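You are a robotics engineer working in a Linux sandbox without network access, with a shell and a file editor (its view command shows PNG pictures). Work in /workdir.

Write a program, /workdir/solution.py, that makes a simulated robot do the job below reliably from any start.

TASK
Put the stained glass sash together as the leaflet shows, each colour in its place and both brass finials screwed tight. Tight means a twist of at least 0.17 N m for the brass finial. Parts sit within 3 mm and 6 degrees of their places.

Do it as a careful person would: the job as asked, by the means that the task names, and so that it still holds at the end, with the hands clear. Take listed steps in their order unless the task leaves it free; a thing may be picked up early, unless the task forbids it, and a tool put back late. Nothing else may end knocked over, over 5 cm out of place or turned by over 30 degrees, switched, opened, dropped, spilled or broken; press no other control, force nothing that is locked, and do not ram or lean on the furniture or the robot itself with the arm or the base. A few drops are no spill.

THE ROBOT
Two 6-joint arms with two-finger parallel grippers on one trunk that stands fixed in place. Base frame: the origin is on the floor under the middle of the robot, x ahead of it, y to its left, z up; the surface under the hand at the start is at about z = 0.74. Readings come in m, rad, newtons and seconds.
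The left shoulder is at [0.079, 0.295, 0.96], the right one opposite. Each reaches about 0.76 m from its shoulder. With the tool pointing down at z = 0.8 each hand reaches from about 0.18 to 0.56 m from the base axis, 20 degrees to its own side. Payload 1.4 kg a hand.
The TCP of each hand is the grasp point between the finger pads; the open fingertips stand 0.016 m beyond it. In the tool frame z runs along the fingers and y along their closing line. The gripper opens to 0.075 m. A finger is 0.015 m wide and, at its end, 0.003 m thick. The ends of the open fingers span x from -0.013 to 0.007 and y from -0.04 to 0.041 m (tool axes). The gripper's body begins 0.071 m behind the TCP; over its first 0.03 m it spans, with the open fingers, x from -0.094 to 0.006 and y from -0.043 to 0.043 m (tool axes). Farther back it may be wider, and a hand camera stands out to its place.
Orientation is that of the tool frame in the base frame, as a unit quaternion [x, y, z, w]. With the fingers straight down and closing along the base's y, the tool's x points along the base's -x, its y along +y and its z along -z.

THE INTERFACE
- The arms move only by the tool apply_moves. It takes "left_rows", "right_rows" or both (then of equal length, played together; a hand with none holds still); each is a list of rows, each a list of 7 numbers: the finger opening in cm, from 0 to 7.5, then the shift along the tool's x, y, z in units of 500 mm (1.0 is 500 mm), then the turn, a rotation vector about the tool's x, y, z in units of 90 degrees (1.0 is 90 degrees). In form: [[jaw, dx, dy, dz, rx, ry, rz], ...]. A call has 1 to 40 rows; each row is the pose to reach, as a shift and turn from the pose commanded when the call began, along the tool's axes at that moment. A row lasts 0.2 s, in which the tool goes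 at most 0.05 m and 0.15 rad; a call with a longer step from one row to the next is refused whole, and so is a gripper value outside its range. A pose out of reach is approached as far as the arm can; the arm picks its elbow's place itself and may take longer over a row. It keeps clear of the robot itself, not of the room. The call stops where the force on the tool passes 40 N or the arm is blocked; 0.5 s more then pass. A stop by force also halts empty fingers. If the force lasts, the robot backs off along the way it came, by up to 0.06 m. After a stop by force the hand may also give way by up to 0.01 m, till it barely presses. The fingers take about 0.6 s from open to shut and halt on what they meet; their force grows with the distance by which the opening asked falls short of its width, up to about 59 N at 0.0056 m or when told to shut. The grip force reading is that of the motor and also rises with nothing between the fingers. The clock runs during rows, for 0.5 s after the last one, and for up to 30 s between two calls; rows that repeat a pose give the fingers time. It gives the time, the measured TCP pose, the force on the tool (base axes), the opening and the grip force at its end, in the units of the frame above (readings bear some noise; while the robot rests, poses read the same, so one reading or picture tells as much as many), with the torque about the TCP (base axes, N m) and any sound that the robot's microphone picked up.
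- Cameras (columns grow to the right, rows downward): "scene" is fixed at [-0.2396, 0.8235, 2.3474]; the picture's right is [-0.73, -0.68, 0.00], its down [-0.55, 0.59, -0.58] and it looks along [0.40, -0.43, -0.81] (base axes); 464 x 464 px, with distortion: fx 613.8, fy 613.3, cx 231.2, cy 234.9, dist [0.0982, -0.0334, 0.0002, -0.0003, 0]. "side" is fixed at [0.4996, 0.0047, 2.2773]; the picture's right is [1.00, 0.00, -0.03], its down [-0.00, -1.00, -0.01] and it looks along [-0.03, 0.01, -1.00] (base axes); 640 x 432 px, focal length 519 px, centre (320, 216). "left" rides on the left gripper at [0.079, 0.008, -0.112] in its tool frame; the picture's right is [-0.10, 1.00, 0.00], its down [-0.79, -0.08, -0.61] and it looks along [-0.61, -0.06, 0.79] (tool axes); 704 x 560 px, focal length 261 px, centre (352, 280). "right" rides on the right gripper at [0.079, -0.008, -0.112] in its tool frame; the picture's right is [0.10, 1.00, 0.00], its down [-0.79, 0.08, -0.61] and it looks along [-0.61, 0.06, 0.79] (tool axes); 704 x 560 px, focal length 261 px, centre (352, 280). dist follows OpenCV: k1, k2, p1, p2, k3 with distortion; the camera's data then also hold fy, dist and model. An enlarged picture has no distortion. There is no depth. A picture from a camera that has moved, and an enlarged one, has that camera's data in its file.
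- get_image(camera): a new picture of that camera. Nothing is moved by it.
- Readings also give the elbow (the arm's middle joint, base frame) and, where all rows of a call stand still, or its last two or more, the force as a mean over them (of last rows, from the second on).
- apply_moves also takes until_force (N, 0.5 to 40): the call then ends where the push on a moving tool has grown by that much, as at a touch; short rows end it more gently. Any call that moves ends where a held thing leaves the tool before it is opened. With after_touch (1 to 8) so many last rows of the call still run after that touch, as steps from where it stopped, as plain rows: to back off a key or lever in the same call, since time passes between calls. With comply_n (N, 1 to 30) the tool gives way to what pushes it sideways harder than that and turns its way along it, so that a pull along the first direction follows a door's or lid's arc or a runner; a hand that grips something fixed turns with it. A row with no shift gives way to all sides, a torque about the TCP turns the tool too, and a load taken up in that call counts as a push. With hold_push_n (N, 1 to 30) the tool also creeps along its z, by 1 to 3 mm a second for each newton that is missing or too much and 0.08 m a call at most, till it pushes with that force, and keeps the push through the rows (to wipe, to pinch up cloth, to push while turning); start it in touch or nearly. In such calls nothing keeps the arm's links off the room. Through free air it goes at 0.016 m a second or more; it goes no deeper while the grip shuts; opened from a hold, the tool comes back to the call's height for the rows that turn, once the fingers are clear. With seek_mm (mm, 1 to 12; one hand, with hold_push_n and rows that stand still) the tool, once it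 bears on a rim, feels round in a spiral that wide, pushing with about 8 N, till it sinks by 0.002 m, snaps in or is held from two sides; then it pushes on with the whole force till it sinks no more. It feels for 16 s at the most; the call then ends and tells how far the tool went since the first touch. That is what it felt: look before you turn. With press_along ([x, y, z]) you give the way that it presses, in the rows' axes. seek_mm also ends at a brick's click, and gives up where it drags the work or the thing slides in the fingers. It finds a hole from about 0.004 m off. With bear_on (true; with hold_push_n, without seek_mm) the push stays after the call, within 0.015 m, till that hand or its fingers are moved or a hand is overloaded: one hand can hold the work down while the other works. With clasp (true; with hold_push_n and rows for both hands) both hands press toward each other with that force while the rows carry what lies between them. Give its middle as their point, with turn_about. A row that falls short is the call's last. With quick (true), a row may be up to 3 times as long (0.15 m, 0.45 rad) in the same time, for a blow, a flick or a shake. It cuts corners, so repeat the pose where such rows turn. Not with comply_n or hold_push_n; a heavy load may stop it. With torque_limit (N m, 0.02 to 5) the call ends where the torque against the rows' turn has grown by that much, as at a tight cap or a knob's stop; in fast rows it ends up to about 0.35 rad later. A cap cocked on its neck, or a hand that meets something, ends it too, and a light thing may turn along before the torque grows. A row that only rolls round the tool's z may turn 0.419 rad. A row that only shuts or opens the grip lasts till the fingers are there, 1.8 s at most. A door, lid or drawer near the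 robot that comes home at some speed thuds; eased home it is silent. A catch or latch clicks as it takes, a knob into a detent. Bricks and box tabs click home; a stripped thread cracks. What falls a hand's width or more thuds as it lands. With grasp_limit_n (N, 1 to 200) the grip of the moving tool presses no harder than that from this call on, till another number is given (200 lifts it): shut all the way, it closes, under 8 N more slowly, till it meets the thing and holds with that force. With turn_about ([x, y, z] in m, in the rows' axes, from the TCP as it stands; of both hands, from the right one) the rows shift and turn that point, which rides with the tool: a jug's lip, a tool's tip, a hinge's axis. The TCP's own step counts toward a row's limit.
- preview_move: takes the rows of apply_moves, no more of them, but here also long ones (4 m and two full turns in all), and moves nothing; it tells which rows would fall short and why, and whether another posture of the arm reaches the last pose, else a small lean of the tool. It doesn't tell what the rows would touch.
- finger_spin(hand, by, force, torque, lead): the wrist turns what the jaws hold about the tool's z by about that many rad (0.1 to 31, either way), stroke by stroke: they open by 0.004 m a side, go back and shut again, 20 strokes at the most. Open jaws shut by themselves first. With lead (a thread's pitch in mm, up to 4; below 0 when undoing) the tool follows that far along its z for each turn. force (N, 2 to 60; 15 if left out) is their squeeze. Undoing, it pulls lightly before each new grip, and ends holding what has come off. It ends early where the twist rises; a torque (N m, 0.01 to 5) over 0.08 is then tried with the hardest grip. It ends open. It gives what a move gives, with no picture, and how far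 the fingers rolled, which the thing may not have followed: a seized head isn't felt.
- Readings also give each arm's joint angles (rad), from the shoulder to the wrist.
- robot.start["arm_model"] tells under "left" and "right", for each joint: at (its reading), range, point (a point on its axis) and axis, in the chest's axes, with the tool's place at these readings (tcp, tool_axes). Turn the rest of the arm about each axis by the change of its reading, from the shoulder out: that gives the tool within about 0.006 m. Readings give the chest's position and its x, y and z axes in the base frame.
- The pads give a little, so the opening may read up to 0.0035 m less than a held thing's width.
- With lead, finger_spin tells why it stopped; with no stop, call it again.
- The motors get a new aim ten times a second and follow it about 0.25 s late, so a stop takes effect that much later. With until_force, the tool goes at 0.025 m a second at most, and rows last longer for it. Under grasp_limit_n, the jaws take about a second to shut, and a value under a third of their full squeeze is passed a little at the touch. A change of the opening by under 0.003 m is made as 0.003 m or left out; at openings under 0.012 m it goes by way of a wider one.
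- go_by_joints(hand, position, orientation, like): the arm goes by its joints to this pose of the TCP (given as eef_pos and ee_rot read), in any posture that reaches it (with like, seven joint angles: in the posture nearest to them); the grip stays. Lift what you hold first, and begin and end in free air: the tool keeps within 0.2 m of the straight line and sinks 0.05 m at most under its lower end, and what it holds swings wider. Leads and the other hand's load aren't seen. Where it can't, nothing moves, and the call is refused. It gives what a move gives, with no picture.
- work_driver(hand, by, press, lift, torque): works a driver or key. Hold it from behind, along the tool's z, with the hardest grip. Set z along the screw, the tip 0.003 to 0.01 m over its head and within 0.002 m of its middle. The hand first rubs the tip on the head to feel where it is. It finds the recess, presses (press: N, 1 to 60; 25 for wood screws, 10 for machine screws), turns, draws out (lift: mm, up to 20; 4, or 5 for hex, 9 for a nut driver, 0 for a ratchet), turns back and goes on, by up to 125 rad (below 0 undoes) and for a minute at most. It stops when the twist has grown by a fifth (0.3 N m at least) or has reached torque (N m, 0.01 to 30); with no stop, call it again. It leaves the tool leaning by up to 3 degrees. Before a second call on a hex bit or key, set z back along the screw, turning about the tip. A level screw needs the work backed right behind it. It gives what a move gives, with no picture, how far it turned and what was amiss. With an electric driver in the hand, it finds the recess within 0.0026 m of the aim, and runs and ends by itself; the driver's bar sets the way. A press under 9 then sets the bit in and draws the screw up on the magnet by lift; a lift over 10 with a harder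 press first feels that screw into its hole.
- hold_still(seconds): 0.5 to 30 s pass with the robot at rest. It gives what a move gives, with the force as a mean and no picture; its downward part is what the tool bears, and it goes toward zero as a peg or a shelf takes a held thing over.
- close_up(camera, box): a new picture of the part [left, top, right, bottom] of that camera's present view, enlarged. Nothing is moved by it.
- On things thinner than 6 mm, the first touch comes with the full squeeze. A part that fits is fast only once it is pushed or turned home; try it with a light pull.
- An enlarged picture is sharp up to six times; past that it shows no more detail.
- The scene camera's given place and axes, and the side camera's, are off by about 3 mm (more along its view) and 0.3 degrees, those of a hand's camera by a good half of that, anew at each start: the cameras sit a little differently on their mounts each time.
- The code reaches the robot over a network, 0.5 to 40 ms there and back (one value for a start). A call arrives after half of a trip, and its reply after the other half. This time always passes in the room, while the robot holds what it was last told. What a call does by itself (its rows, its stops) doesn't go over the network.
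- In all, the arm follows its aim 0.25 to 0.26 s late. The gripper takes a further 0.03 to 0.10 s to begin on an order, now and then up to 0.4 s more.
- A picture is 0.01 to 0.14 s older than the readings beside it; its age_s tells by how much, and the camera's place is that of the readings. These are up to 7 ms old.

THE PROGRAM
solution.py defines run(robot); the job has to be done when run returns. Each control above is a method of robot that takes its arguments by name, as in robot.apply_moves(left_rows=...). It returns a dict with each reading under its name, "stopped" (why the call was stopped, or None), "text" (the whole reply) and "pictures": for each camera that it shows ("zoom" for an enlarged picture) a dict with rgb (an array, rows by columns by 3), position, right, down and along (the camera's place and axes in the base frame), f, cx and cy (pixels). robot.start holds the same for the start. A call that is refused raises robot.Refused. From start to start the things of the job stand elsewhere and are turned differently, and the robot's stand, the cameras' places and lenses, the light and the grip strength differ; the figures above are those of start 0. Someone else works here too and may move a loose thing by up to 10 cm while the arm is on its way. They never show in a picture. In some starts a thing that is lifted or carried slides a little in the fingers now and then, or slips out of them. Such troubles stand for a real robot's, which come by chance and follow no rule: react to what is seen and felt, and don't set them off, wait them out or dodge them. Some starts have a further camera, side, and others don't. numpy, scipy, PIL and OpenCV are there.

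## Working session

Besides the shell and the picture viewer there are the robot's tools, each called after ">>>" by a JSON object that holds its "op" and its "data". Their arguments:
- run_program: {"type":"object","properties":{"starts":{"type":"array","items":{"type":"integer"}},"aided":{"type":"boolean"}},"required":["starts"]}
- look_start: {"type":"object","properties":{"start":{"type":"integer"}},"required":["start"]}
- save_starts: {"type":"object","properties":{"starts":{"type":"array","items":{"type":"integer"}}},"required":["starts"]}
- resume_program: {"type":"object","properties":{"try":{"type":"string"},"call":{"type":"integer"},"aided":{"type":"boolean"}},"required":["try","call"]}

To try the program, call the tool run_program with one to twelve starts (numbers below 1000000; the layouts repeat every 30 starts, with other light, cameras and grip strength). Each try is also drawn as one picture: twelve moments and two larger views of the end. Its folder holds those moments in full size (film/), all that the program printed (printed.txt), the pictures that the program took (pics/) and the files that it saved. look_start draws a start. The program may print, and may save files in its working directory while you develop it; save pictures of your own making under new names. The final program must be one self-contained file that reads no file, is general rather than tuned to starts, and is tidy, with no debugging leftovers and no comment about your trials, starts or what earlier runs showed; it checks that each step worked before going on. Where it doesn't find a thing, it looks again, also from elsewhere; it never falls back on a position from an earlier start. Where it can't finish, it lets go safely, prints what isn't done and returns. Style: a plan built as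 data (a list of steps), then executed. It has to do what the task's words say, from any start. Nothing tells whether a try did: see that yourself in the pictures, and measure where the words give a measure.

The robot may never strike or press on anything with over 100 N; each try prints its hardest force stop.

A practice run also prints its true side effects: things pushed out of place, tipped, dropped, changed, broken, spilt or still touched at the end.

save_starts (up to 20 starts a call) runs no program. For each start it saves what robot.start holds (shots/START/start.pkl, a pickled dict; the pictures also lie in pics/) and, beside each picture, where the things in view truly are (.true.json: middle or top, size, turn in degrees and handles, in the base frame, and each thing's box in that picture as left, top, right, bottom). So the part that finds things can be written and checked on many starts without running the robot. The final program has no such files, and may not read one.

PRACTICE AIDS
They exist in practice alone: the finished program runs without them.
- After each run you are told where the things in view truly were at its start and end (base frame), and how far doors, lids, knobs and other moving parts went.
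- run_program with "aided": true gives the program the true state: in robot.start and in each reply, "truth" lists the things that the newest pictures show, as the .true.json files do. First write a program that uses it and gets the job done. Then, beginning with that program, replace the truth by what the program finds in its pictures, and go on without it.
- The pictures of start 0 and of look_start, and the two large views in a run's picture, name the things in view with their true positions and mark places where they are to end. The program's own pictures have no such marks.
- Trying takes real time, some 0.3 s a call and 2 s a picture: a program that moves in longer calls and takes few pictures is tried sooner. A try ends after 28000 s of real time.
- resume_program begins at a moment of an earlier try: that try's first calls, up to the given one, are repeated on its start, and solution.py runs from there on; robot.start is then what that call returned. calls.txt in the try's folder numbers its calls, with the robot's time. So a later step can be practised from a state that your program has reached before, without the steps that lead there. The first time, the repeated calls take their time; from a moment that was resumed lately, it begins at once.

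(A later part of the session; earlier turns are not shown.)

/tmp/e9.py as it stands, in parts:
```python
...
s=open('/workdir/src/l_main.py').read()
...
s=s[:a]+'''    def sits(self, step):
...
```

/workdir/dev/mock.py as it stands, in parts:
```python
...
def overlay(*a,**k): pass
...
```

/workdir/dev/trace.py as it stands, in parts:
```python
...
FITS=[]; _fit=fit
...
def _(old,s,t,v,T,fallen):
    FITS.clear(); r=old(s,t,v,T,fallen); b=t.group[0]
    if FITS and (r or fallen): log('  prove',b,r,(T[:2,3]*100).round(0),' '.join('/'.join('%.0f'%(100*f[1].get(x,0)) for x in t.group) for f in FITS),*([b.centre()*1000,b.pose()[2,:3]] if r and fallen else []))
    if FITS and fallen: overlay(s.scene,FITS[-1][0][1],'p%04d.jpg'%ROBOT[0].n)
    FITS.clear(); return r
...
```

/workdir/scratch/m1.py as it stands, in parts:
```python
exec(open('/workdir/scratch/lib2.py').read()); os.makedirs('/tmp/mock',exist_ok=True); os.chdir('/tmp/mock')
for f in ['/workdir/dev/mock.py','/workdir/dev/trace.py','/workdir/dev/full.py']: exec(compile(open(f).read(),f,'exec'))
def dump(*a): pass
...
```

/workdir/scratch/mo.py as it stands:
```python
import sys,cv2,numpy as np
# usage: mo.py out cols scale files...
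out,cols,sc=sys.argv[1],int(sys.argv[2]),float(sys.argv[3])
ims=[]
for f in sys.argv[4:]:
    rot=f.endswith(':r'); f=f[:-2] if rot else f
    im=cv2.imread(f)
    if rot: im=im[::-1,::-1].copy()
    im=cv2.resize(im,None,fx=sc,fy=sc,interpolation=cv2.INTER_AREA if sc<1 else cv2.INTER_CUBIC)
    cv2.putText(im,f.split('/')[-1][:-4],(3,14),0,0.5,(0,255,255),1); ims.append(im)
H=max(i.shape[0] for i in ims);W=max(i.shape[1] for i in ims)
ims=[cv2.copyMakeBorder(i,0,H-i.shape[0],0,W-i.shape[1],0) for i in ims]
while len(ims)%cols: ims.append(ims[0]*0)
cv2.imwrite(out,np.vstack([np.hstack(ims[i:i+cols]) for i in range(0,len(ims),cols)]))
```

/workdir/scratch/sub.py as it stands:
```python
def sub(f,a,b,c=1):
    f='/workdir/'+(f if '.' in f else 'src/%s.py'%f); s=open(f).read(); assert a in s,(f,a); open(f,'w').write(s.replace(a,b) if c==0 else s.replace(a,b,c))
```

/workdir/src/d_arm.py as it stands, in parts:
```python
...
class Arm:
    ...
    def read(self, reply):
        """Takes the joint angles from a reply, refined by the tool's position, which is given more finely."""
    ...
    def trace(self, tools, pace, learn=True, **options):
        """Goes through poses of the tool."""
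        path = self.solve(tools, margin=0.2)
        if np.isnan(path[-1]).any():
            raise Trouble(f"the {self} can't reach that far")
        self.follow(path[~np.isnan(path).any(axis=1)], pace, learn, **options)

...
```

```bash
cd /workdir && python - <<'EOF'
exec(open('scratch/sub.py').read())
sub('dev/trace.py',"overlay(s.scene,FITS[-1][0][1],","overlay(s.scene,FITS[-1][0][-1],")
EOF
for r in 169 135; do grep -v "^ *File\|^    [a-z~^]\|^  *[~^]" runs/032_start$r/log.txt | grep "^\[" | sed -n '/TASK 1/,$p' | cut -c1-220 | tail -22; echo; done
```

```text
[66 121s w462]   look l head rail 0.67 d[ 0.3  0.2  0.  -0.   0.   0. ]
[67 122s w463]   settle 0 [ 0.92  0.28 -0.37] -> [ 0.92  0.28 -0.37] [ 0.03 -0.2   0.04]
[68 123s w466]   width 29.3 force 51
[71 132s w483]   look l head rail 0.61 d[ 0.3  0.1 -0.  -0.   0.1  0.3]
[77 138s w492]   look l head rail 0.67 d[-0.2 -0.1  0.  -0.   0.   0. ]
[77 138s w492]   down at (40,48,-205)
[77 138s w492] CARRY finial to (30,-3,-104)
[77 138s w492] take finial left hand grasp [-13.   2.   8.   9.  90.  -9.] rough at [61.8 36.1 75.2]
[79 144s w503]   LOST l finial 0.00/0.00/0.00/0.00/0.00/0.00/0.00 d[-0.  0.  0.  0.  0.  0.]
[79 144s w504] ### Couldn't bring the frame and the parts in reach yet: the finial isn't where it was.
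[79 144s w504]     at prepare > carry > take > locate
[82 151s w521]   LOST lr finial 0.00/0.00/0.00/0.01/0.00/0.00/0.00 d[-0.  0.  0.  0.  0.  0.]
[85 163s w533]  overview left hand 0.61 ['finial']
[87 167s w539]  overview right hand 0.57 ['finial']
[89 170s w543]  overview left hand 0.61 ['finial']
[91 170s w550]   look l finial 0.48/0.46/0.49/0.48/0.09/0.21/0.13 d[ 0.  -0.2  0.  -0.3 -0.   0. ]
[91 170s w550]   prove finial True [57. 40.] 48 46 49 48 9 21 13 [576.4  405.15 752.5 ] [-1.  0.  0.]
[91 170s w550] ### Couldn't bring the frame and the parts in reach yet: list index out of range.
[91 170s w550]     at recover > look_round > look_for_missing > <genexpr>
[91 170s w550] Traceback (most recent call last):
[91 170s w550] Traceback (most recent call last):
[91 170s w550] END 1 {'go_by_joints': [2, 2.48, 0], 'apply_moves': [36, 98.10999999999999, 306], 'get_image': [11, 11.68, 0], 'close_up': [42, 69.98000000000002, 0]} cpu 91.459741842

[62 152s w609]   look r head rail 0.68 d[-0.1  0.   0.   0.   0.  -0. ]
[63 153s w609]   settle 0 [ 0.87 -0.4   0.74] -> [ 0.87 -0.4   0.74] [ 0.03 -0.13 -0.39]
[64 154s w612]   width 29.4 force 56
[67 162s w626]   look r head rail 0.69 d[-0.6 -0.2 -4.1  0.   2.6 -0.2]
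[73 169s w636]   look r head rail 0.68 d[ 0.2 -0.   0.   0.   0.  -0. ]
[73 169s w636]   down at (34,-50,-86)
[73 169s w636] CARRY finial to (40,37,-94)
[73 169s w636] take finial left hand grasp [ -9.  -5.  16. -85.  35. -35.] rough at [ 55.  -13.1  75.2]
[75 176s w645]   look l finial 0.41/0.43/0.40/0.43/0.04/0.08/0.06 d[ 0.   0.7 -0.5  0.2 -0.   0. ]
[77 179s w651]   look l finial 0.44/0.44/0.44/0.45/0.05/0.08/0.07 d[ 0.   0.9  0.1  0.3 -0.   0. ]
[78 183s w654]   settle 0 [-0.41 -0.4   0.13] -> [-0.41 -0.4   0.13] [-0.01  0.08 -0.12]
[80 185s w656] ### Couldn't bring the frame and the parts in reach yet: the finial isn't where it was.
[80 185s w656]     at prepare > carry > take
[86 193s w670]   LOST lr finial 0.00/0.00/0.00/0.00/0.00/0.00/0.00 d[-0.  0.  0.  0.  0.  0.]
[88 200s w680]  overview left hand 0.60 ['finial']
[90 200s w691]   look l finial 0.57/0.57/0.57/0.57/0.30/0.26/0.13 d[ 0.   0.5  0.1 -0.   0.   0. ]
[90 200s w691]   prove finial True [ 52. -11.] 57 57 57 57 30 26 13 [ 521.49 -124.03  752.5 ] [-1.  0. -0.]
[90 200s w691] ### Couldn't bring the frame and the parts in reach yet: list index out of range.
[90 200s w691]     at recover > look_round > look_for_missing > <genexpr>
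[90 200s w691] Traceback (most recent call last):
[90 200s w691] Traceback (most recent call last):
[90 200s w691] END 1 {'go_by_joints': [2, 2.41, 0], 'apply_moves': [44, 116.16, 292], 'get_image': [9, 10.570000000000002, 0], 'close_up': [35, 70.38000000000001, 0]} cpu 152.150250851
```

```bash
cd /workdir && sed -n 150,262p runs/032_start214/log.txt | cut -c1-250
```

```text
[323 528s w1165]   settle 3 [-2.13  0.23 -1.97] -> [0.21 0.53 0.2 ] [ 0.16  0.07 -0.13]
[324 529s w1166]   width 18.9 force 55
[329 539s w1187]   look lr cross bar 0.52 d[ 0.1 -0.   0.2  0.1  0.1 -0.2]; frame 0.62 d[-0.3  0.2  0.   0.  -0.   0.1]
[331 543s w1192]   settle 2 [ 1.77  0.5  -6.6 ] -> [-0.83  0.75 -0.24] [0.19 0.12 0.09]
[333 543s w1196]   look lr cross bar 0.50 d[-0.3 -0.  -0.2 -0.1  0.   0.1]; frame 0.55 d[-0.  -0.3  0.   0.   0.  -0.1]
[334 546s w1199]   settle 1 [  0.67   1.92 -12.15] -> [ 0.12 -0.25  0.93] [-0.04 -0.02 -0.07]
[339 549s w1223]   look lr cross bar 0.48/0.49/0.41/0.44/0.49/0.49/0.02 d[ 0.1  0.  -0.1  0.  -0.5 -0. ]; frame 0.53/0.02/0.32/0.40/0.02/0.02/0.34 d[ 0.  -0.2  0.   0.  -0.  -0.2]
[344 560s w1269]   look lr cross bar 0.45/0.45/0.30/0.45/0.45/0.45/0.02 d[ 0.1 -0.   0.1 -0.1 -1.1  0. ]; frame 0.59/0.59/0.52/0.59/0.59/0.59/0.59 d[ 0.2 -0.1 -0.  -0.   0.  -0. ]
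[344 560s w1269]   enter True (0.3 0.1 78.4) (1.0 0.6 73.1) (-0.3 -0.4 73.0) (-0.4 -0.5 72.8) P(2.2 0.1 72.1) P(-0.7 0.8 72.1) P(7.3 0.4 56.5) [ 0.5 -3.9  0.6]
[347 573s w1289]   lower True G(1.0 0.1 19.2) G(-0.1 0.3 13.9) G(0.9 0.5 10.9) [ 0.3 -0.4  0. ]
[352 578s w1297]   look lr cross bar 0.63 d[ 0.8 -0.2  0.4 -0.1 -0.1  0.1]
[352 578s w1297] TASK 8 set in the cross bar at 0 mm
[352 578s w1297] take cross bar right hand grasp [ -9.   0.  23.   0. 165.   0.]  at [ 52.1 -14.2  74.7]
[355 590s w1311]   look r cross bar 0.60 d[0.3 0.1 0.  0.  0.  0.1]
[357 592s w1313]   look r cross bar 0.57 d[-0.1 -0.1  0.   0.  -0.   0. ]
[362 596s w1317]   settle 4 [-1.03  1.97 -1.06] -> [-1.72 -0.98 -1.39] [0.09 0.3  0.06]
[363 597s w1318]   width 18.9 force 56
[368 607s w1379]   look rl cross bar 0.44/0.44/0.44/0.44/0.44/0.12/0.14 d[ 0.1 -0.   1.6 -0.  -0.   0.3]; frame 0.65/0.66/0.65/0.66/0.66/0.65/0.64 d[ 0.2 -0.  -0.   0.  -0.  -0.2]
[372 628s w1400]   settle 4 [-0.23 -0.34 -7.85] -> [-0.78  0.37 -0.68] [-0.01  0.27  0.03]
[374 628s w1434]   look rl cross bar 0.48/0.48/0.48/0.48/0.48/0.08/0.09 d[-0.2  0.   0.1  0.   0.2 -0.1]; frame 0.64/0.65/0.65/0.65/0.65/0.64/0.61 d[-0. -0.  0. -0. -0.  0.]
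[377 641s w1447]   settle 3 [ -1.06   0.22 -12.72] -> [ 0.03 -0.01  0.42] [-0.05 -0.03  0.58]
[382 643s w1469]   look rl cross bar 0.43/0.43/0.43/0.43/0.43/0.20/0.08 d[ 0.  0. -0.  0. -0. -0.]; frame 0.65/0.65/0.65/0.65/0.65/0.65/0.55 d[ 0. -0. -0.  0.  0.  0.]
[382 643s w1469]   enter True (0.4 -1.3 79.1) (1.2 -0.5 79.3) (0.0 0.0 78.9) (-0.6 -0.2 75.7) (-0.3 -0.1 71.7) (-0.1 -0.2 66.6) [-0.   0.1 -0. ]
[384 656s w1483]   lower True G(0.8 0.8 25.3) G(1.2 1.0 14.9) [0.3 0.2 0.1]
[389 660s w1534]   LOST rl cross bar 0.18/0.18/0.19/0.18/0.18/0.17/0.14/0.02/0.03/0.05/0.05/0.01/0.01/0.02/0.02/0.01/0.02/0.01/0.02 d[0. 0. 0. 0. 0. 0.]
[389 660s w1535] ### Couldn't set in the cross bar at 0 mm yet: the cross bar isn't where it was.
[389 660s w1535]     at install > transfer > insert > locate
[392 687s w1559]   look lr frame 0.66 d[ 0.1 -0.  -0.   0.   0.  -0. ]
[394 687s w1619]   LOST lr cross bar 0.34/0.34/0.33/0.34/0.34/0.27/0.15/0.02/0.03/0.05/0.05/0.01/0.02/0.01/0.02/0.02/0.01/0.01/0.02 d[0. 0. 0. 0. 0. 0.]
[397 722s w1643]  overview left hand 0.62 ['cross bar']
[398 722s w1652]   prove cross bar False [ 66. -29.] 2 9 13 15 6 13 14 13 13 6 12 15
[399 722s w1663]   prove cross bar False [ 65. -28.] 7 5 8 14 5 13 14 4 14 9 11 12
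[401 730s w1669]  overview right hand 0.52 ['cross bar']
[402 730s w1676]   prove cross bar False [ 66. -25.] 0 0 0 10 0 0 10 0 14 0 0 17
[404 734s w1682]  overview left hand 0.61 ['cross bar']
[406 738s w1691]  overview right hand 0.53 ['cross bar']
[407 738s w1697]   prove cross bar False [ 65. -26.] 0 0 0 4 9 14 12 0 11 0 0 15
[408 738s w1703]   prove cross bar False [ 65. -26.] 6 0 7 6 7 6 9 0 7 0 11 12
[409 738s w1707]   prove cross bar False [ 66. -24.] 0 0 0 13 0 2 7 0 11 0 16 11
[411 745s w1710]  overview left hand 0.61 ['cross bar']
[412 745s w1714]   prove cross bar False [ 66. -30.] 6 5 9 10 11 16 14 10 12 11 15 11
[413 745s w1718]   prove cross bar False [ 65. -29.] 5 5 6 11 10 14 10 11 12 9 14 14
[415 752s w1722]  overview right hand 0.56 ['cross bar']
[416 752s w1727]   prove cross bar False [ 65. -25.] 0 8 6 9 12 3 6 8 12 8 7 9
[418 758s w1732]  overview left hand 0.61 ['cross bar']
[419 758s w1739]   prove cross bar False [ 65. -29.] 0 0 0 6 21 16 15 0 22 0 17 23
[421 762s w1743]  overview right hand 0.59 ['cross bar']
[423 767s w1749]  overview left hand 0.58 ['cross bar']
[424 767s w1753]   prove cross bar False [ 66. -28.] 0 0 6 15 0 13 11 18 14 0 10 14
[425 767s w1758]   prove cross bar False [ 66. -28.] 0 0 0 2 0 20 21 0 9 13 16 12
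[428 779s w1767]  overview right hand 0.51 ['cross bar']
[430 782s w1771]  overview left hand 0.64 ['cross bar']
[432 788s w1776]  overview right hand 0.70 ['cross bar']
[433 788s w1781]   prove cross bar False [ 65. -25.] 0 0 0 9 0 0 8 0 9 0 25 11
[435 792s w1786]  overview left hand 0.64 ['cross bar']
[436 792s w1794]   prove cross bar False [ 66. -29.] 0 0 0 6 17 18 14 0 24 8 4 16
[437 792s w1798]   prove cross bar False [ 66. -28.] 0 0 0 4 11 19 17 0 18 24 23 18
[439 799s w1803]  overview right hand 0.59 ['cross bar']
[441 802s w1807]  overview left hand 0.54 ['cross bar']
[443 806s w1811]  overview right hand 0.63 ['cross bar']
[444 806s w1814]   prove cross bar False [ 66. -24.] 0 0 0 8 0 5 11 13 12 0 6 12
[444 806s w1814] ### Couldn't set in the cross bar at 0 mm yet: not found: cross bar.
[444 806s w1814]     at recover > look_round
[446 810s w1819]  overview left hand 0.59 ['cross bar']
[447 810s w1823]   prove cross bar False [ 66. -27.] 0 0 17 14 14 11 14 0 10 0 20 17
[448 810s w1827]   prove cross bar False [ 66. -28.] 0 0 15 21 6 14 13 0 17 0 18 15
[450 816s w1830]  overview right hand 0.53 ['cross bar']
[451 816s w1833]   prove cross bar False [ 66. -24.] 0 0 23 19 11 14 8 9 10 12 15 14
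[453 822s w1838]  overview left hand 0.57 ['cross bar']
[455 826s w1844]  overview right hand 0.58 ['cross bar']
[456 826s w1850]   prove cross bar False [ 65. -24.] 1 0 3 6 3 3 6 9 7 10 9 9
[457 826s w1856]   prove cross bar False [ 65. -25.] 0 0 0 13 0 0 11 21 10 0 7 12
[458 826s w1860]   prove cross bar False [ 65. -25.] 0 0 0 13 0 0 6 0 11 0 7 9
[459 826s w1867]   prove cross bar False [ 64. -23.] 3 4 4 5 4 5 8 6 7 4 5 6
[461 836s w1872]  overview left hand 0.63 ['cross bar']
[462 836s w1876]   prove cross bar False [ 48. -64.] 10 7 5 1 11 10 9 6 4 10 4 9
[463 836s w1880]   prove cross bar False [ 54. -64.] 8 4 6 2 8 11 6 5 4 6 7 5
[464 836s w1886]   prove cross bar False [ 49. -64.] 9 5 6 2 9 10 10 4 3 6 7 6
[465 836s w1890]   prove cross bar False [ 54. -64.] 8 6 4 3 8 9 5 6 5 6 4 7
[466 836s w1897]   prove cross bar False [ 46. -64.] 4 6 5 1 6 7 4 7 5 6 4 10
[467 836s w1903]   prove cross bar False [ 65. -29.] 6 10 7 12 12 11 14 7 17 15 19 12
[469 853s w1909]  overview right hand 0.55 ['cross bar']
[470 853s w1913]   prove cross bar False [ 65. -25.] 0 0 6 12 0 4 8 13 12 4 3 11
[472 858s w1916]  overview left hand 0.62 ['cross bar']
[474 861s w1920]  overview right hand 0.62 ['cross bar']
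[475 861s w1922]   prove cross bar False [ 66. -24.] 0 0 6 10 0 8 11 12 10 5 5 6
[477 867s w1927]  overview left hand 0.64 ['cross bar']
[478 867s w1930]   prove cross bar False [ 66. -27.] 0 0 7 15 13 14 14 0 11 11 22 16
[479 867s w1934]   prove cross bar False [ 65. -27.] 0 0 2 11 13 19 14 0 12 0 17 14
[480 867s w1938]   prove cross bar False [41.  5.] 4 11 2 4 8 3 7 12 12 10 8 14
[483 882s w1948]  overview right hand 0.56 ['cross bar']
[484 882s w1953]   prove cross bar True [ 67. -25.] 0 0 0 12 0 4 26 12 2 49 6 8 [ 649.94 -243.57  754.83] [-0.14  0.99  0.01]
[484 882s w1953] take cross bar left hand grasp [ -9.   0.  23.   0. 165.   0.]  at [42.  30.  74.7]
[486 888s w1960]   look l cross bar 0.65 d[ 0.  -0.2  0.  -0.   0.  -0. ]
[488 890s w1962]   look l cross bar 0.65 d[-0. -0.  0. -0.  0. -0.]
[489 891s w1963]   settle 0 [0.47 0.24 0.39] -> [0.47 0.24 0.39] [-0.07 -0.03  0.13]
[490 892s w1963]   width 18.9 force 56
[496 906s w1993]   look lr cross bar 0.46/0.46/0.46/0.46/0.46/0.14/0.19 d[ 0.  -0.   0.6 -0.2  0.1 -0.1]; frame 0.60/0.60/0.60/0.61/0.60/0.60/0.60 d[-0.1  0.2 -0.   0.   0.  -0. ]
[499 918s w2004]   settle 3 [-0.68 -1.81 -4.37] -> [-0.46  0.28 -0.3 ] [0.24 0.11 0.14]
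[501 918s w2020]   look lr cross bar 0.44/0.44/0.44/0.44/0.38/0.12/0.15 d[ 0.1  0.1 -0.   0.1 -0.1  0.1]; frame 0.70/0.70/0.70/0.70/0.70/0.66/0.62 d[ 0.1 -0.2  0.  -0.   0.   0. ]
[504 930s w2032]   settle 3 [ -0.69   0.4  -12.44] -> [0.12 0.2  0.27] [ 0.18 -0.17  0.13]
[510 934s w2050]   look lr cross bar 0.44/0.34/0.40/0.44/0.34/0.06/0.08 d[-0.1 -0.   0.1  0.  -0.  -0. ]; frame 0.70/0.68/0.70/0.30/0.68/0.67/0.68 d[-0.  0. -0.  0. -0.  0.]
[514 947s w2075]   enter False (-1.3 0.9 79.3) (-0.6 1.2 78.0) (-0.2 0.1 79.0) (-0.4 -0.5 75.7) (-1.1 -1.1 73.2) (-2.3 -2.3 72.8) (-3.1 -2.1 72.7) P(-2.4 -3.3 72.6) P(-4.6 -2.6 72.3) P(-1.6 -4.8 71.7) P(-4.8 -3.6 71.7) [-0.7  1.1 -0. ]
[517 949s w2086]   look lr cross bar 0.45/0.45/0.45/0.45/0.45/0.09/0.04 d[ 0.1  0.   0.   0.1 -0.8 -0. ]; frame 0.71/0.71/0.71/0.71/0.71/0.70/0.54 d[ 0.1 -0.   0.   0.  -0.   0. ]
[520 958s w2095]   settle 3 [0.77 0.18 2.05] -> [ 0.17 -0.58  1.51] [-0.22 -0.11 -0.3 ]
[526 961s w2110]   look lr cross bar 0.43/0.43/0.43/0.43/0.43/0.07/0.02 d[-0.1 -0.   0.  -0.   0.1  0. ]; frame 0.69/0.69/0.69/0.69/0.69/0.69/0.69 d[ 0.1 -0.3  0.   0.  -0.  -0.2]
[526 961s w2110]   enter True (-0.9 0.1 77.2) (-1.0 -0.4 76.5) (0.6 0.1 76.1) (0.6 0.1 76.1) (-0.6 -1.1 75.8) (-0.6 -1.5 72.7) (-0.9 -0.1 69.5) (-0.4 -1.8 67.4) [-0.5  0.3  0.5]
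[527 972s w2124]   lower True G(-1.0 -1.4 28.9) [-0.  -0.   0.2]
[532 975s w2166]   look lr cross bar 0.19/0.22/0.19/0.19/0.11/0.04/0.03/0.41/0.04/0.05/0.41/0.02/0.05/0.20/0.02/0.04/0.20/0.03/0.03 d[-0.4  0.3 14.5  0.2  0.1  0.3]
[532 975s w2166] ### Couldn't set in the cross bar at 0 mm yet: the cross bar doesn't sit in its place.
[532 975s w2166]     at install
[535 1002s w2225]   look lr cross bar 0.40/0.40/0.05/0.40/0.40/0.03/0.06/0.15/0.02/0.03/0.15/0.15/0.05/0.01/0.02/0.02/0.01/0.01/0.02 d[ 0.  -0.  -0.1  0.1 -0.   0.1]
[535 1002s w2225] take cross bar left hand grasp [-13.   0.  24.   0. 170.   0.]  at [36.9  6.2 84.8]
```

```bash
cd /workdir && ls runs/032_start214 | grep -v "^state\|^v0\|^p0" | tr '\n' ' '; python scratch/mo.py /tmp/m.png 3 0.8 runs/032_start214/o0389_*.jpg runs/032_start214/o0394_*.jpg runs/032_start214/p0484.jpg
```

```text
calls.txt fail_0389.pkl fail_0444.pkl fail_0532.pkl fail_0571.pkl film film.png loc_0389.pkl loc_0394.pkl log.txt o0389_0.jpg o0389_1.jpg o0394_0.jpg o0394_1.jpg pics printed.txt solution.py 
```

View /tmp/m.png

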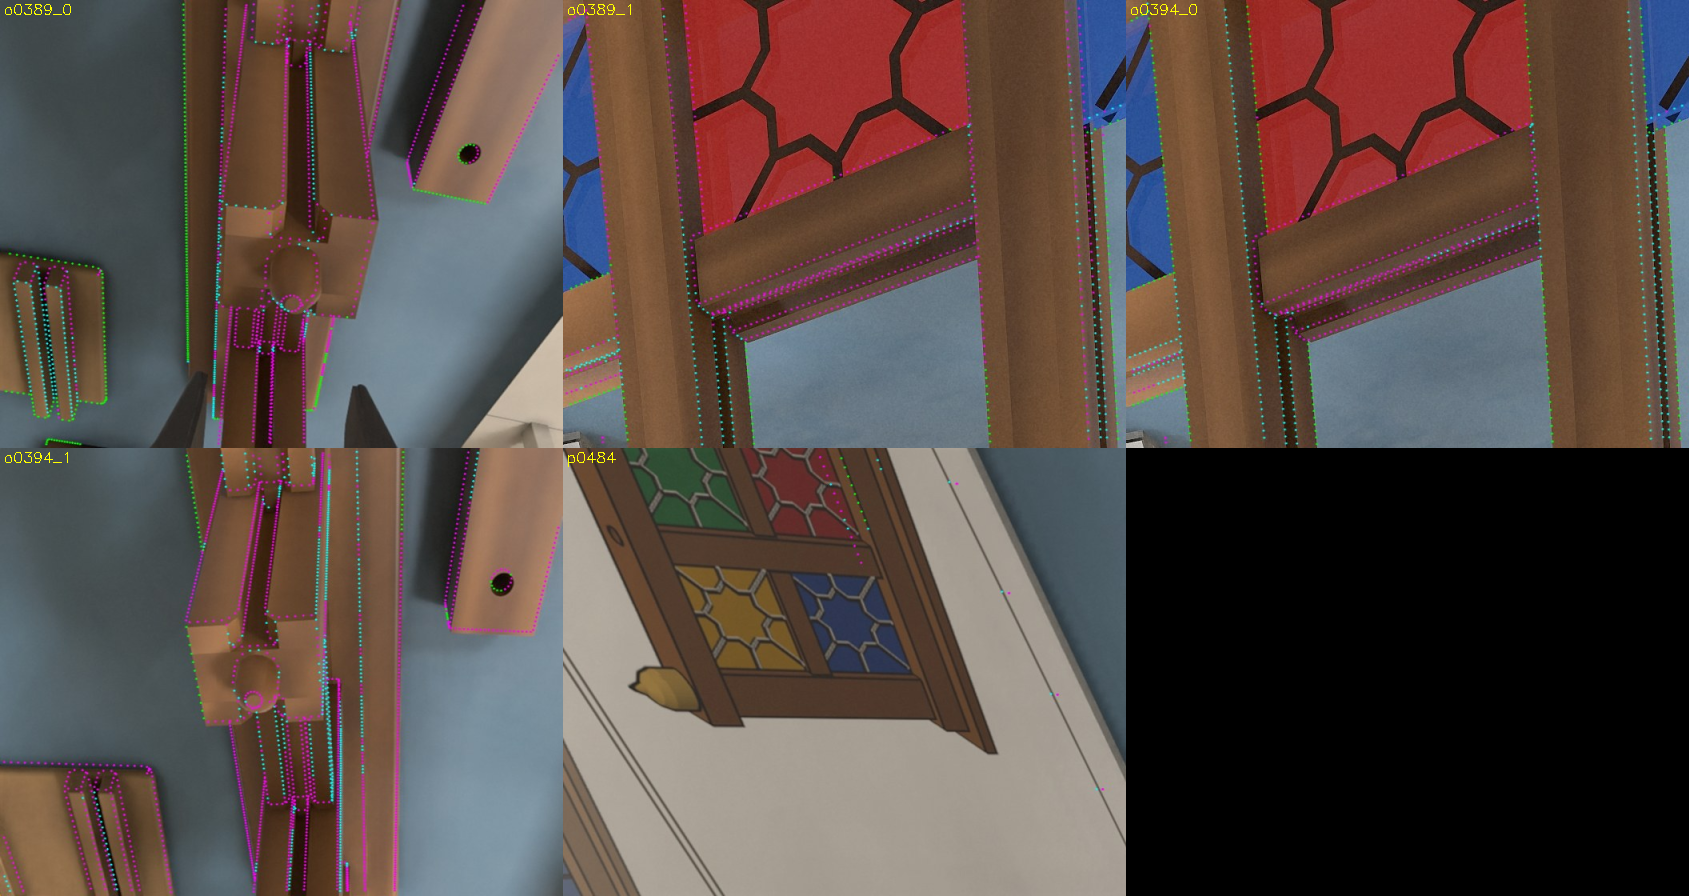

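```bash
cd /workdir && sed -n '240,275p;325,350p' runs/032_start239/log.txt | cut -c1-270; ls runs/032_start239 | grep "^o0\|^loc"| tr '\n' ' '; python scratch/mo.py /tmp/m.png 3 0.8 runs/032_start239/o0571_*.jpg runs/032_start239/o0605_*.jpg runs/032_start239/o0814_*.jpg
```

```text
[538 858s w1774]   look rl head rail 0.69 d[ 0.5 -0.1  0.1  0.1  0.   0.1]
[538 858s w1774] TASK 14 put on the finial at -136 mm
[538 858s w1774] take finial right hand grasp [-10.   0.  12.   0. 115.   0.]  at [ 40.3 -38.3  75.2]
[540 866s w1782]   look r finial 0.48/0.48/0.54/0.49/0.06/0.17/0.07 d[ 0.  -0.  -0.  -0.1 -0.   0. ]
[542 868s w1785]   look r finial 0.39/0.39/0.39/0.39/0.07/0.12/0.09 d[ 0.   0.2  0.1 -0.  -0.  -0. ]
[547 873s w1789]   settle 4 [ 2.53  0.17 -0.44] -> [ 2.05 -0.11 -0.54] [-0.22 -0.63  0.18]
[548 874s w1790]   width 23.6 force 54
[553 884s w1810]   look rl finial 0.53 d[-2.4  0.  -0.5 -0.  -1.6  0. ]; frame 0.62 d[-0.1  0.  -0.   0.  -0.  -0. ]
[557 890s w1819]   settle 4 [  0.9   -4.03 -21.38] -> [-0.37  0.58 -2.81] [-0.22  0.57  0.08]
[559 890s w1827]   look rl finial 0.42/0.42/0.44/0.44/0.08/0.10 d[-0.  -0.   0.2  0.  -0.4  0. ]; frame 0.26/0.24/0.35/0.23/0.32/0.20 d[-0.2  0.1  0.   0.  -0.   0. ]
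[563 896s w1835]   settle 4 [-0.25  0.37 -6.53] -> [ 0.8  -1.01 -0.81] [ 0.1   0.21 -0.18]
[568 900s w1844]   enter False (3.3 1.3 7.4) (-0.1 0.4 9.9) (1.0 1.0 9.7) (1.0 0.8 10.0) (1.7 -0.7 8.4) (1.3 -1.0 7.5) (1.1 -1.6 4.7) (1.1 -1.6 4.7) (1.7 -2.7 5.0) [-0.8 -0.3  0.1]
[571 902s w1854]   LOST rl finial 0.41/0.41/0.43/0.41/0.10/0.09 d[0. 0. 0. 0. 0. 0.]; frame 0.22/0.17/0.20/0.04/-1.00/-1.00 d[-0.  0.  0.  0.  0.  0.]
[571 902s w1854] ### Couldn't put on the finial at -136 mm yet: the frame isn't where it was.
[571 902s w1854]     at install > transfer > insert > locate
[581 924s w1889]   look r finial 0.52/0.51/0.53/0.51/0.04/0.10/0.06 d[ 0.  -1.1 -0.3  0.2 -0.  -0. ]
[585 932s w1899]   look lr frame 0.67 d[ 0.1 -0.3 -0.   0.  -0.   0. ]
[585 932s w1900] take finial right hand grasp [-10.   0.  12.   0. 115.   0.]  at [ 40.5 -38.4  75.2]
[587 937s w1905]   look r finial 0.54/0.53/0.55/0.54/0.06/0.09/0.07 d[ 0.   0.1 -0.5  0.2 -0.   0. ]
[589 940s w1908]   look r finial 0.38/0.39/0.39/0.39/0.03/0.10/0.09 d[ 0.  -0.9  0.9 -0.1 -0.  -0. ]
[593 944s w1911]   settle 3 [-1.45  0.87 -0.17] -> [ 0.12 -0.89 -0.73] [-0.12 -0.11 -0.19]
[594 945s w1913]   width 24.0 force 54
[599 954s w1930]   look rl finial 0.51 d[-2.5  0.   0.   0.   0.8  0. ]; frame 0.62 d[-0.1  0.  -0.   0.  -0.  -0. ]
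[603 961s w1938]   settle 4 [  1.8    2.15 -18.95] -> [-0.45 -0.17  1.88] [ 0.24 -0.03 -0.16]
[605 961s w1944]   LOST rl finial 0.38/0.40/0.39/0.42/0.07/0.08 d[0. 0. 0. 0. 0. 0.]; frame 0.15/0.12/0.18/0.02/0.12/-1.00 d[-0.  0.  0.  0.  0.  0.]
[605 961s w1944] ### Couldn't put on the finial at -136 mm yet: the frame isn't where it was.
[605 961s w1944]     at install > transfer > insert > align > locate
[615 982s w1971]   look r finial 0.32/0.31/0.39/0.31/0.03/0.07/0.10 d[ 0.   0.6 -0.4  0.3 -0.   0. ]
[619 990s w1980]   look lr frame 0.61 d[ 0.1  0.  -0.   0.  -0.   0.1]
[619 990s w1980] take finial right hand grasp [-10.   0.  10.   0. 105.   0.]  at [ 40.7 -38.5  75.2]
[621 996s w1986]   look r finial 0.53/0.53/0.54/0.53/0.06/0.13/0.09 d[ 0.  -0.1  0.1 -0.   0.  -0. ]
[623 998s w1989]   look r finial 0.52/0.53/0.52/0.52/0.09/0.08/0.09 d[ 0.  -0.   0.3 -0.1  0.  -0. ]
[628 1002s w1994]   settle 4 [-1.44  0.78  0.99] -> [-1.5   0.91  0.94] [0.2  0.29 0.21]
[629 1003s w1995]   width 23.8 force 54
[634 1012s w2012]   look rl finial 0.57 d[-1.2  0.1 -1.3  0.1  0.5  0. ]; frame 0.59 d[ 0.1 -0.1 -0.  -0.   0.  -0. ]
[638 1018s w2019]   settle 4 [  1.74  -0.88 -16.66] -> [-0.28 -0.68 -0.76] [-0.04 -0.   -0.2 ]
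[772 1289s w2523]   look rl finial 0.44 d[-0.   0.  -0.2  0.1  0.  -0. ]; frame 0.65 d[-0.1 -0.   0.   0.   0.  -0.1]
[773 1291s w2524]   settle 1 [-1.08  0.83  0.39] -> [0.13 0.83 0.46] [-0.03 -0.05  0.21]
[777 1304s w2561]   twist 45 False h -0.2 off [-1.2  0.2  0.6 54.7]
[780 1306s w2565]   look rl finial 0.45 d[ 0.   0.  -0.1  0.   0.  -0. ]; frame 0.62 d[ 0.1  0.1  0.  -0.   0.  -0.2]
[782 1309s w2567]   settle 2 [-0.63  3.    0.38] -> [ 0.21  0.69 -0.25] [-0.01  0.05  0.11]
[784 1317s w2593]    ! apply_moves stopped in row 14 (right hand): the torque grew by the amount asked; the commanded pose is now the measured one
[785 1318s w2594]   twist 45 True h -0.3 off [ 1.7  0.3 -0.7 15.7]
[788 1319s w2597]   look rl finial 0.44 d[ 0.   0.  -0.1  0.1  0.  -0.1]; frame 0.62 d[ 0.3  0.3  0.  -0.  -0.  -0. ]
[788 1319s w2597]   settle 0 [-0.59  0.02 -0.66] -> [-0.59  0.02 -0.66] [-0.02 -0.19  0.17]
[790 1326s w2613]    ! apply_moves stopped in row 14 (right hand): the torque grew by the amount asked; the commanded pose is now the measured one
[791 1327s w2615]   twist 45 True h -0.4 off [ 0.3 -0.1 -0.2 15.1]
[792 1329s w2616] TASK 16 put on the finial at 136 mm
[792 1329s w2616] take finial left hand grasp [-10.   0.  11.   0. 110.   0.]  at [33.4 24.9 75.2]
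[796 1341s w2627]   look l finial 0.48/0.49/0.49/0.49/0.05/0.13/0.11 d[ 0.   0.3  0.5 -0.2 -0.  -0. ]
[798 1344s w2631]   look l finial 0.52/0.52/0.52/0.52/0.05/0.11/0.09 d[ 0.   0.2 -0.  -0.1  0.  -0. ]
[803 1349s w2635]   settle 4 [ 2.   -0.24  1.21] -> [-0.71 -0.44  0.27] [-0.12 -0.19 -0.24]
[804 1350s w2636]   width 23.6 force 54
[809 1360s w2653]   look lr finial 0.55 d[-1.3 -0.  -0.6  0.5 -0.  -0. ]; frame 0.57 d[ 0.2  0.  -0.  -0.  -0.  -0.1]
[812 1365s w2660]   settle 3 [  0.04  -0.1  -16.73] -> [ 0.2  -0.41  0.48] [-0.4  -0.21  0.02]
[814 1365s w2664]   LOST lr finial 0.41/0.43/0.37/0.42/0.09/0.12 d[-0.  0.  0.  0.  0.  0.]; frame 0.19/0.12/0.21/0.02/0.08/-1.00 d[0. 0. 0. 0. 0. 0.]
[814 1365s w2664] ### Couldn't put on the finial at 136 mm yet: the frame isn't where it was.
[814 1365s w2664]     at install > transfer > insert > align > locate
[814 1365s w2664] Traceback (most recent call last):
  File "solution.py", line 2402, in achieve
    task.action(self, *task.arguments)
    ~~~~~~~~~~~^^^^^^^^^^^^^^^^^^^^^^^
loc_0492.pkl loc_0495.pkl loc_0571.pkl loc_0605.pkl loc_0814.pkl o0492_0.jpg o0495_0.jpg o0495_1.jpg o0571_0.jpg o0571_1.jpg o0605_0.jpg o0605_1.jpg o0814_0.jpg o0814_1.jpg 
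```

View /tmp/m.png

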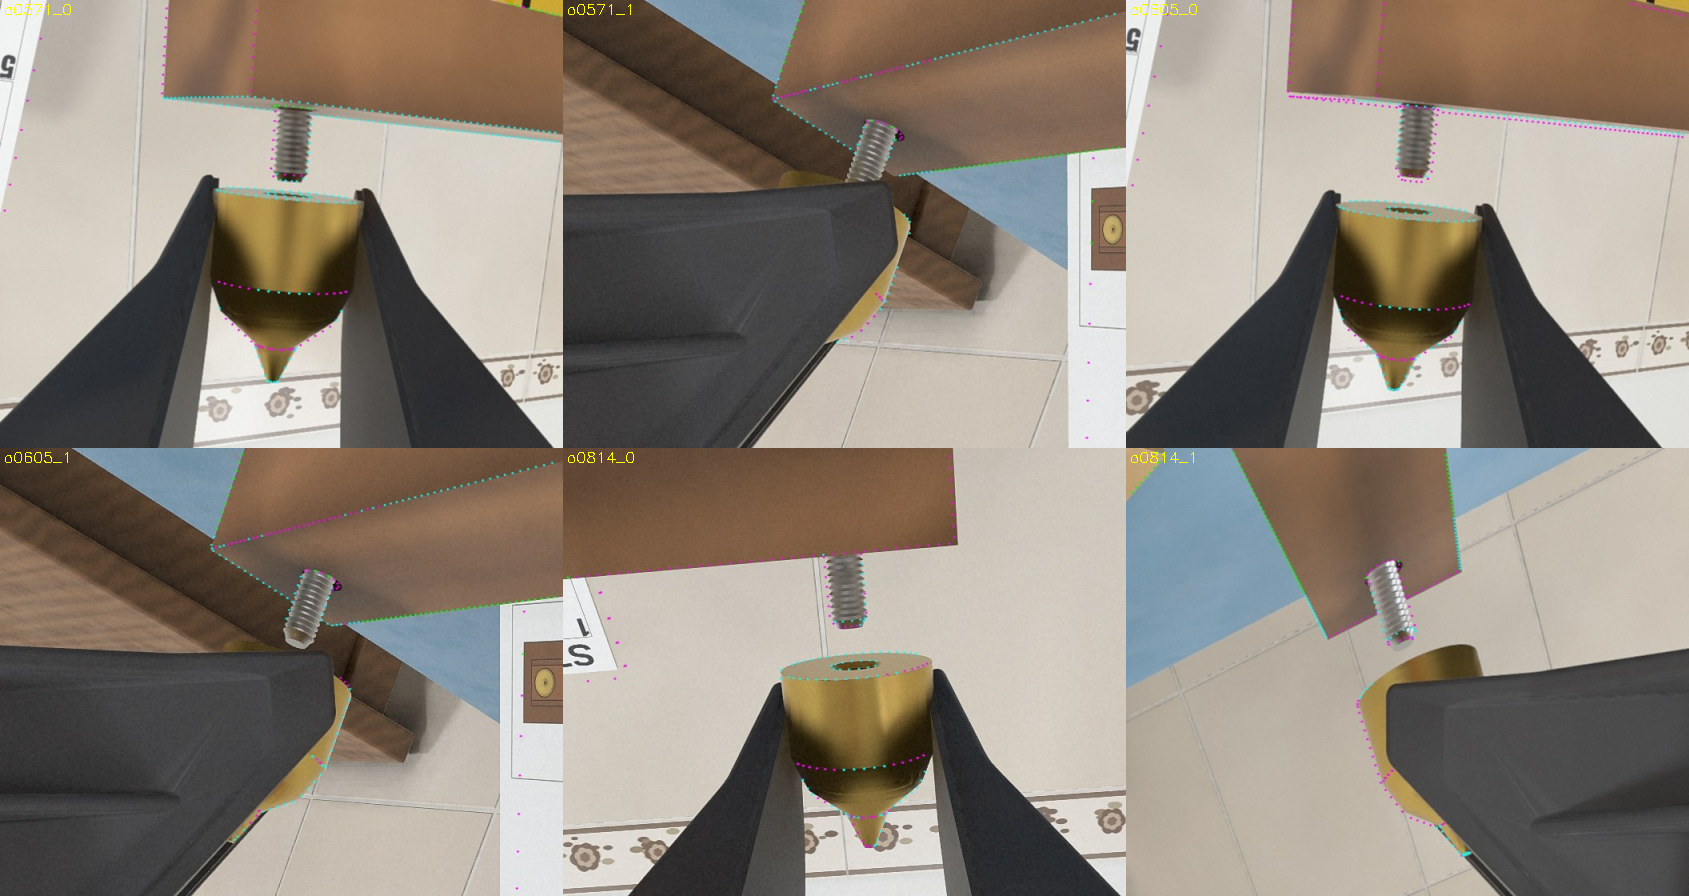

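```bash
cd /workdir && sed -n '66,84p;215,240p' runs/032_start205/log.txt | cut -c1-250; sed -n '129,140p' runs/032_start197/log.txt | cut -c1-200; sed -n '181,192p' runs/032_start228/log.txt | cut -c1-200; ls runs/032_start205 | grep "^o0"; python scratch/mo.py /tmp/m.png 3 0.8 runs/032_start205/o0*.jpg runs/032_start214/v0483.jpg runs/032_start214/v0397.jpg
```

```text
[111 210s w585]   look l finial 0.63 d[-0.1 -0.1  0.6 -0.1  0.3 -0. ]
[117 217s w596]   look l finial 0.53/0.54/0.54/0.54/0.32/0.19/0.07 d[-0.   1.8  0.2 -0.1  0.  -0. ]
[117 217s w596]   down at (42,23,-86)
[117 217s w596] CARRY frame to (34,-0,90)
[117 217s w596] take frame left hand grasp [134.   0. 140. 116. 116. -21.]  at [59.3  2.9 83.7]
[119 224s w605]   look l frame 0.67 d[ 0.   0.4  0.  -0.  -0.  -0.1]
[121 226s w608]   look l frame 0.61 d[-0.1 -0.1  0.  -0.  -0.   0. ]
[123 228s w610]   settle 1 [ 1.65  2.7  -1.29] -> [ 0.33  1.1  -0.26] [-0.13  0.2   0.39]
[124 229s w612]   width 27.0 force 51
[133 254s w662]   LOST l frame 0.05/0.05/0.05/0.05 d[-0.  0.  0.  0.  0.  0.]
[133 254s w662] ### Couldn't bring the frame and the parts in reach yet: the frame isn't where it was.
[133 254s w662]     at prepare > carry > set_down > locate
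[139 267s w683]   LOST lr frame 0.04/0.04/0.03/0.11 d[-0.  0.  0.  0.  0.  0.]
[142 281s w697]  overview left hand 0.58 ['frame']
[143 281s w704]   prove frame True [32.  0.] 65 [324.35   7.08 837.5 ] [0. 0. 1.]
[143 281s w705] site (32,1,90) bad 0 1s 
[143 281s w705] TASK 2 set in the upright at -43.7 mm
[143 281s w705] take upright left hand grasp [   0.    0.  115. -178.    0.   23.]  at [45.1 42.3 82.8]
[145 290s w717]   look l upright 0.67 d[ 0.2 -0.1 -0.  -0.1 -0.1 -0. ]
[496 921s w2080]   enter True (0.3 0.9 81.5) (-0.5 -0.1 78.8) (-0.6 0.2 78.7) (-0.6 0.2 78.7) (-0.0 0.0 77.5) (-0.7 1.0 73.1) (-0.3 -0.5 73.1) (-0.5 -0.2 73.4) P(0.4 1.3 72.6) P(-7.0 1.9 59.7) [-0.1  2.7 -0.1]
[498 926s w2090]   lower True G(-0.2 -0.2 21.2) G(-0.3 1.0 15.4) [ 0.3  0.  -0. ]
[503 930s w2097]   look rl cross bar 0.60 d[ 0.1 -0.5  0.3  0.2  0.  -0. ]
[503 930s w2097] TASK 10 set in the yellow pane at 87.4 mm
[503 930s w2097] take yellow pane left hand grasp [ 14.   0.  70.   0. 170.   0.]  at [47.2 31.  77.8]
[506 942s w2108]   look l yellow pane 0.58 d[ 0.2 -0.   0.  -0.1 -0.  -0.1]
[508 944s w2111]   look l yellow pane 0.66 d[ 0.3 -0.  -0.  -0.  -0.2 -0. ]
[509 945s w2112]   settle 0 [ 0.08 -0.57  0.54] -> [ 0.08 -0.57  0.54] [-0.09  0.21 -0.09]
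[510 946s w2113]   width 3.0 force 50
[512 951s w2119]    ! apply_moves stopped in row 4 (left hand): the held thing left the tool; the commanded pose is now the measured one
[512 951s w2119] ### Couldn't set in the yellow pane at 87.4 mm yet: the left hand was stopped: stopped in row 4 (left hand): the held thing left the tool; the commanded pose is now the measured one.
[512 951s w2119]     at install > transfer > insert > travel > follow > send
[516 957s w2130]   look lr yellow pane 0.40/0.45/0.44/0.49 d[-1.3  0.6  4.8  0.2  0.8 -4.8]
[516 957s w2130] take yellow pane left hand grasp [  -3.    0.   70. -180.    0.    8.]  at [47.1 31.  78.2]
[520 972s w2143]   look l yellow pane 0.31/0.40/0.31/0.39/0.51 d[-1.5  0.8 10.5 -0.3 -1.8 -0.7]
[522 975s w2146]   look l yellow pane 0.51 d[-0.7  0.1 -0.4  0.   0.3  0. ]
[525 978s w2148]   settle 2 [ 0.78 -1.28 -1.4 ] -> [-0.27 -0.4   0.05] [-0.15  0.29 -0.16]
[526 979s w2149]   width 3.0 force 50
[531 988s w2164]   look lr yellow pane 0.56 d[-2.2  0.  -1.6 -0.1  1.8 -0.1]; frame 0.66 d[ 0.1 -0.1 -0.  -0.  -0.   0.2]
[532 991s w2167]   settle 1 [-2.26  3.31 -6.61] -> [-0.11  0.41  1.06] [ 0.03 -0.05 -0.05]
[534 991s w2169]   look lr yellow pane 0.50 d[ 0.  -0.1  0.2 -0.1  0.1 -0. ]; frame 0.60 d[ 0.3 -0.  -0.  -0.   0.  -0.1]
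[538 996s w2175]   settle 4 [ -0.09   0.35 -11.59] -> [-0.27  0.13  0.74] [ 0.1  -0.1   0.24]
[543 999s w2193]   look lr yellow pane 0.46/0.45/0.44/0.45/0.45/0.15/0.15/0.07 d[-0.1 -0.  -0.2 -0.  -0.  -0. ]; frame 0.59/0.59/0.60/0.59/0.59/0.53/0.53/0.49 d[-0.1  0.1  0.  -0.   0.   0. ]
[543 999s w2193]   enter True (-0.3 1.3 67.7) (1.6 0.0 67.8) (-1.0 1.2 68.3) (-0.1 -0.3 67.9) (-0.5 -0.7 63.9) (-0.2 -0.2 59.9) (-0.5 -0.7 57.7) [-0.   0.  -0.1]
[545 1011s w2209]   lower True G(-0.6 -0.2 15.3) G(-0.3 -0.1 0.2) [-0.  0.  0.]
[551 1018s w2220]   look lr yellow pane 0.61 d[-0.1  0.2  0.4 -0.3 -0.   0.1]
[266 489s w1140] TASK 7 set in the cross bar at -87.4 mm
[266 489s w1140] take cross bar right hand grasp [ -4.   0.  23.   0. 160.   0.]  at [ 55.5 -10.   74.7]
[268 494s w1148]   LOST r cross bar 0.00/0.02/0.02/0.05 d[ 0.  0. -0.  0.  0.  0.]
[268 494s w1148] ### Couldn't set in the cross bar at -87.4 mm yet: the cross bar isn't where it was.
[268 494s w1148]     at install > transfer > take > locate
[271 501s w1160]   LOST lr cross bar 0.00/0.00/0.00/0.00 d[ 0.  0. -0.  0.  0.  0.]
[274 512s w1172]  overview left hand 0.64 ['cross bar']
[275 512s w1180]   prove cross bar True [60. -2.] 66 25 [602.04 -20.07 747.  ] [0. 0. 1.]
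[275 512s w1180] take cross bar right hand grasp [   4.   -0.   23. -177.    0.   31.]  at [41.1 -1.7 74.7]
[277 519s w1186]   look r cross bar 0.59 d[ 0.2 -0.1 -0.  -0.  -0.  -0. ]
[279 521s w1189]   look r cross bar 0.60 d[-0.1 -0.2 -0.  -0.  -0.  -0. ]
[280 522s w1190]   settle 0 [-0.48 -0.25 -0.92] -> [-0.48 -0.25 -0.92] [-0.19  0.19 -0.03]
[394 660s w1521] take cross bar left hand grasp [-18.   0.  24.   0. 175.   0.]  at [29.  29.3 74.7]
[397 695s w1547]   look l cross bar 0.63 d[-0.6 -0.2  0.  -0.  -0.   0.1]
[399 697s w1553]   LOST l cross bar 0.00/0.00/0.00/0.00 d[-0.  0.  0.  0.  0.  0.]
[399 697s w1553] ### Couldn't set in the cross bar at 87.4 mm yet: the cross bar isn't where it was.
[399 697s w1553]     at install > transfer > take > locate
[405 710s w1572]   LOST lr cross bar 0.00/0.00/0.00/0.00 d[-0.  0.  0.  0.  0.  0.]
[408 721s w1586]  overview left hand 0.62 ['cross bar']
[409 721s w1594]   prove cross bar True [30. 23.] 63 36 [296.42 225.16 747.  ] [-0.  0.  1.]
[409 721s w1597] site (37,4,-270) bad 0 1s croL
[409 721s w1597] CARRY cross bar to (48,12,73)
[409 721s w1597] take cross bar left hand grasp [  -6.    0.   24. -180.    0.    8.]  at [29.6 22.5 74.7]
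[411 728s w1606]   look l cross bar 0.67 d[-0.   0.5 -0.   0.  -0.   0. ]
o0133_0.jpg
o0139_0.jpg
o0139_1.jpg
```

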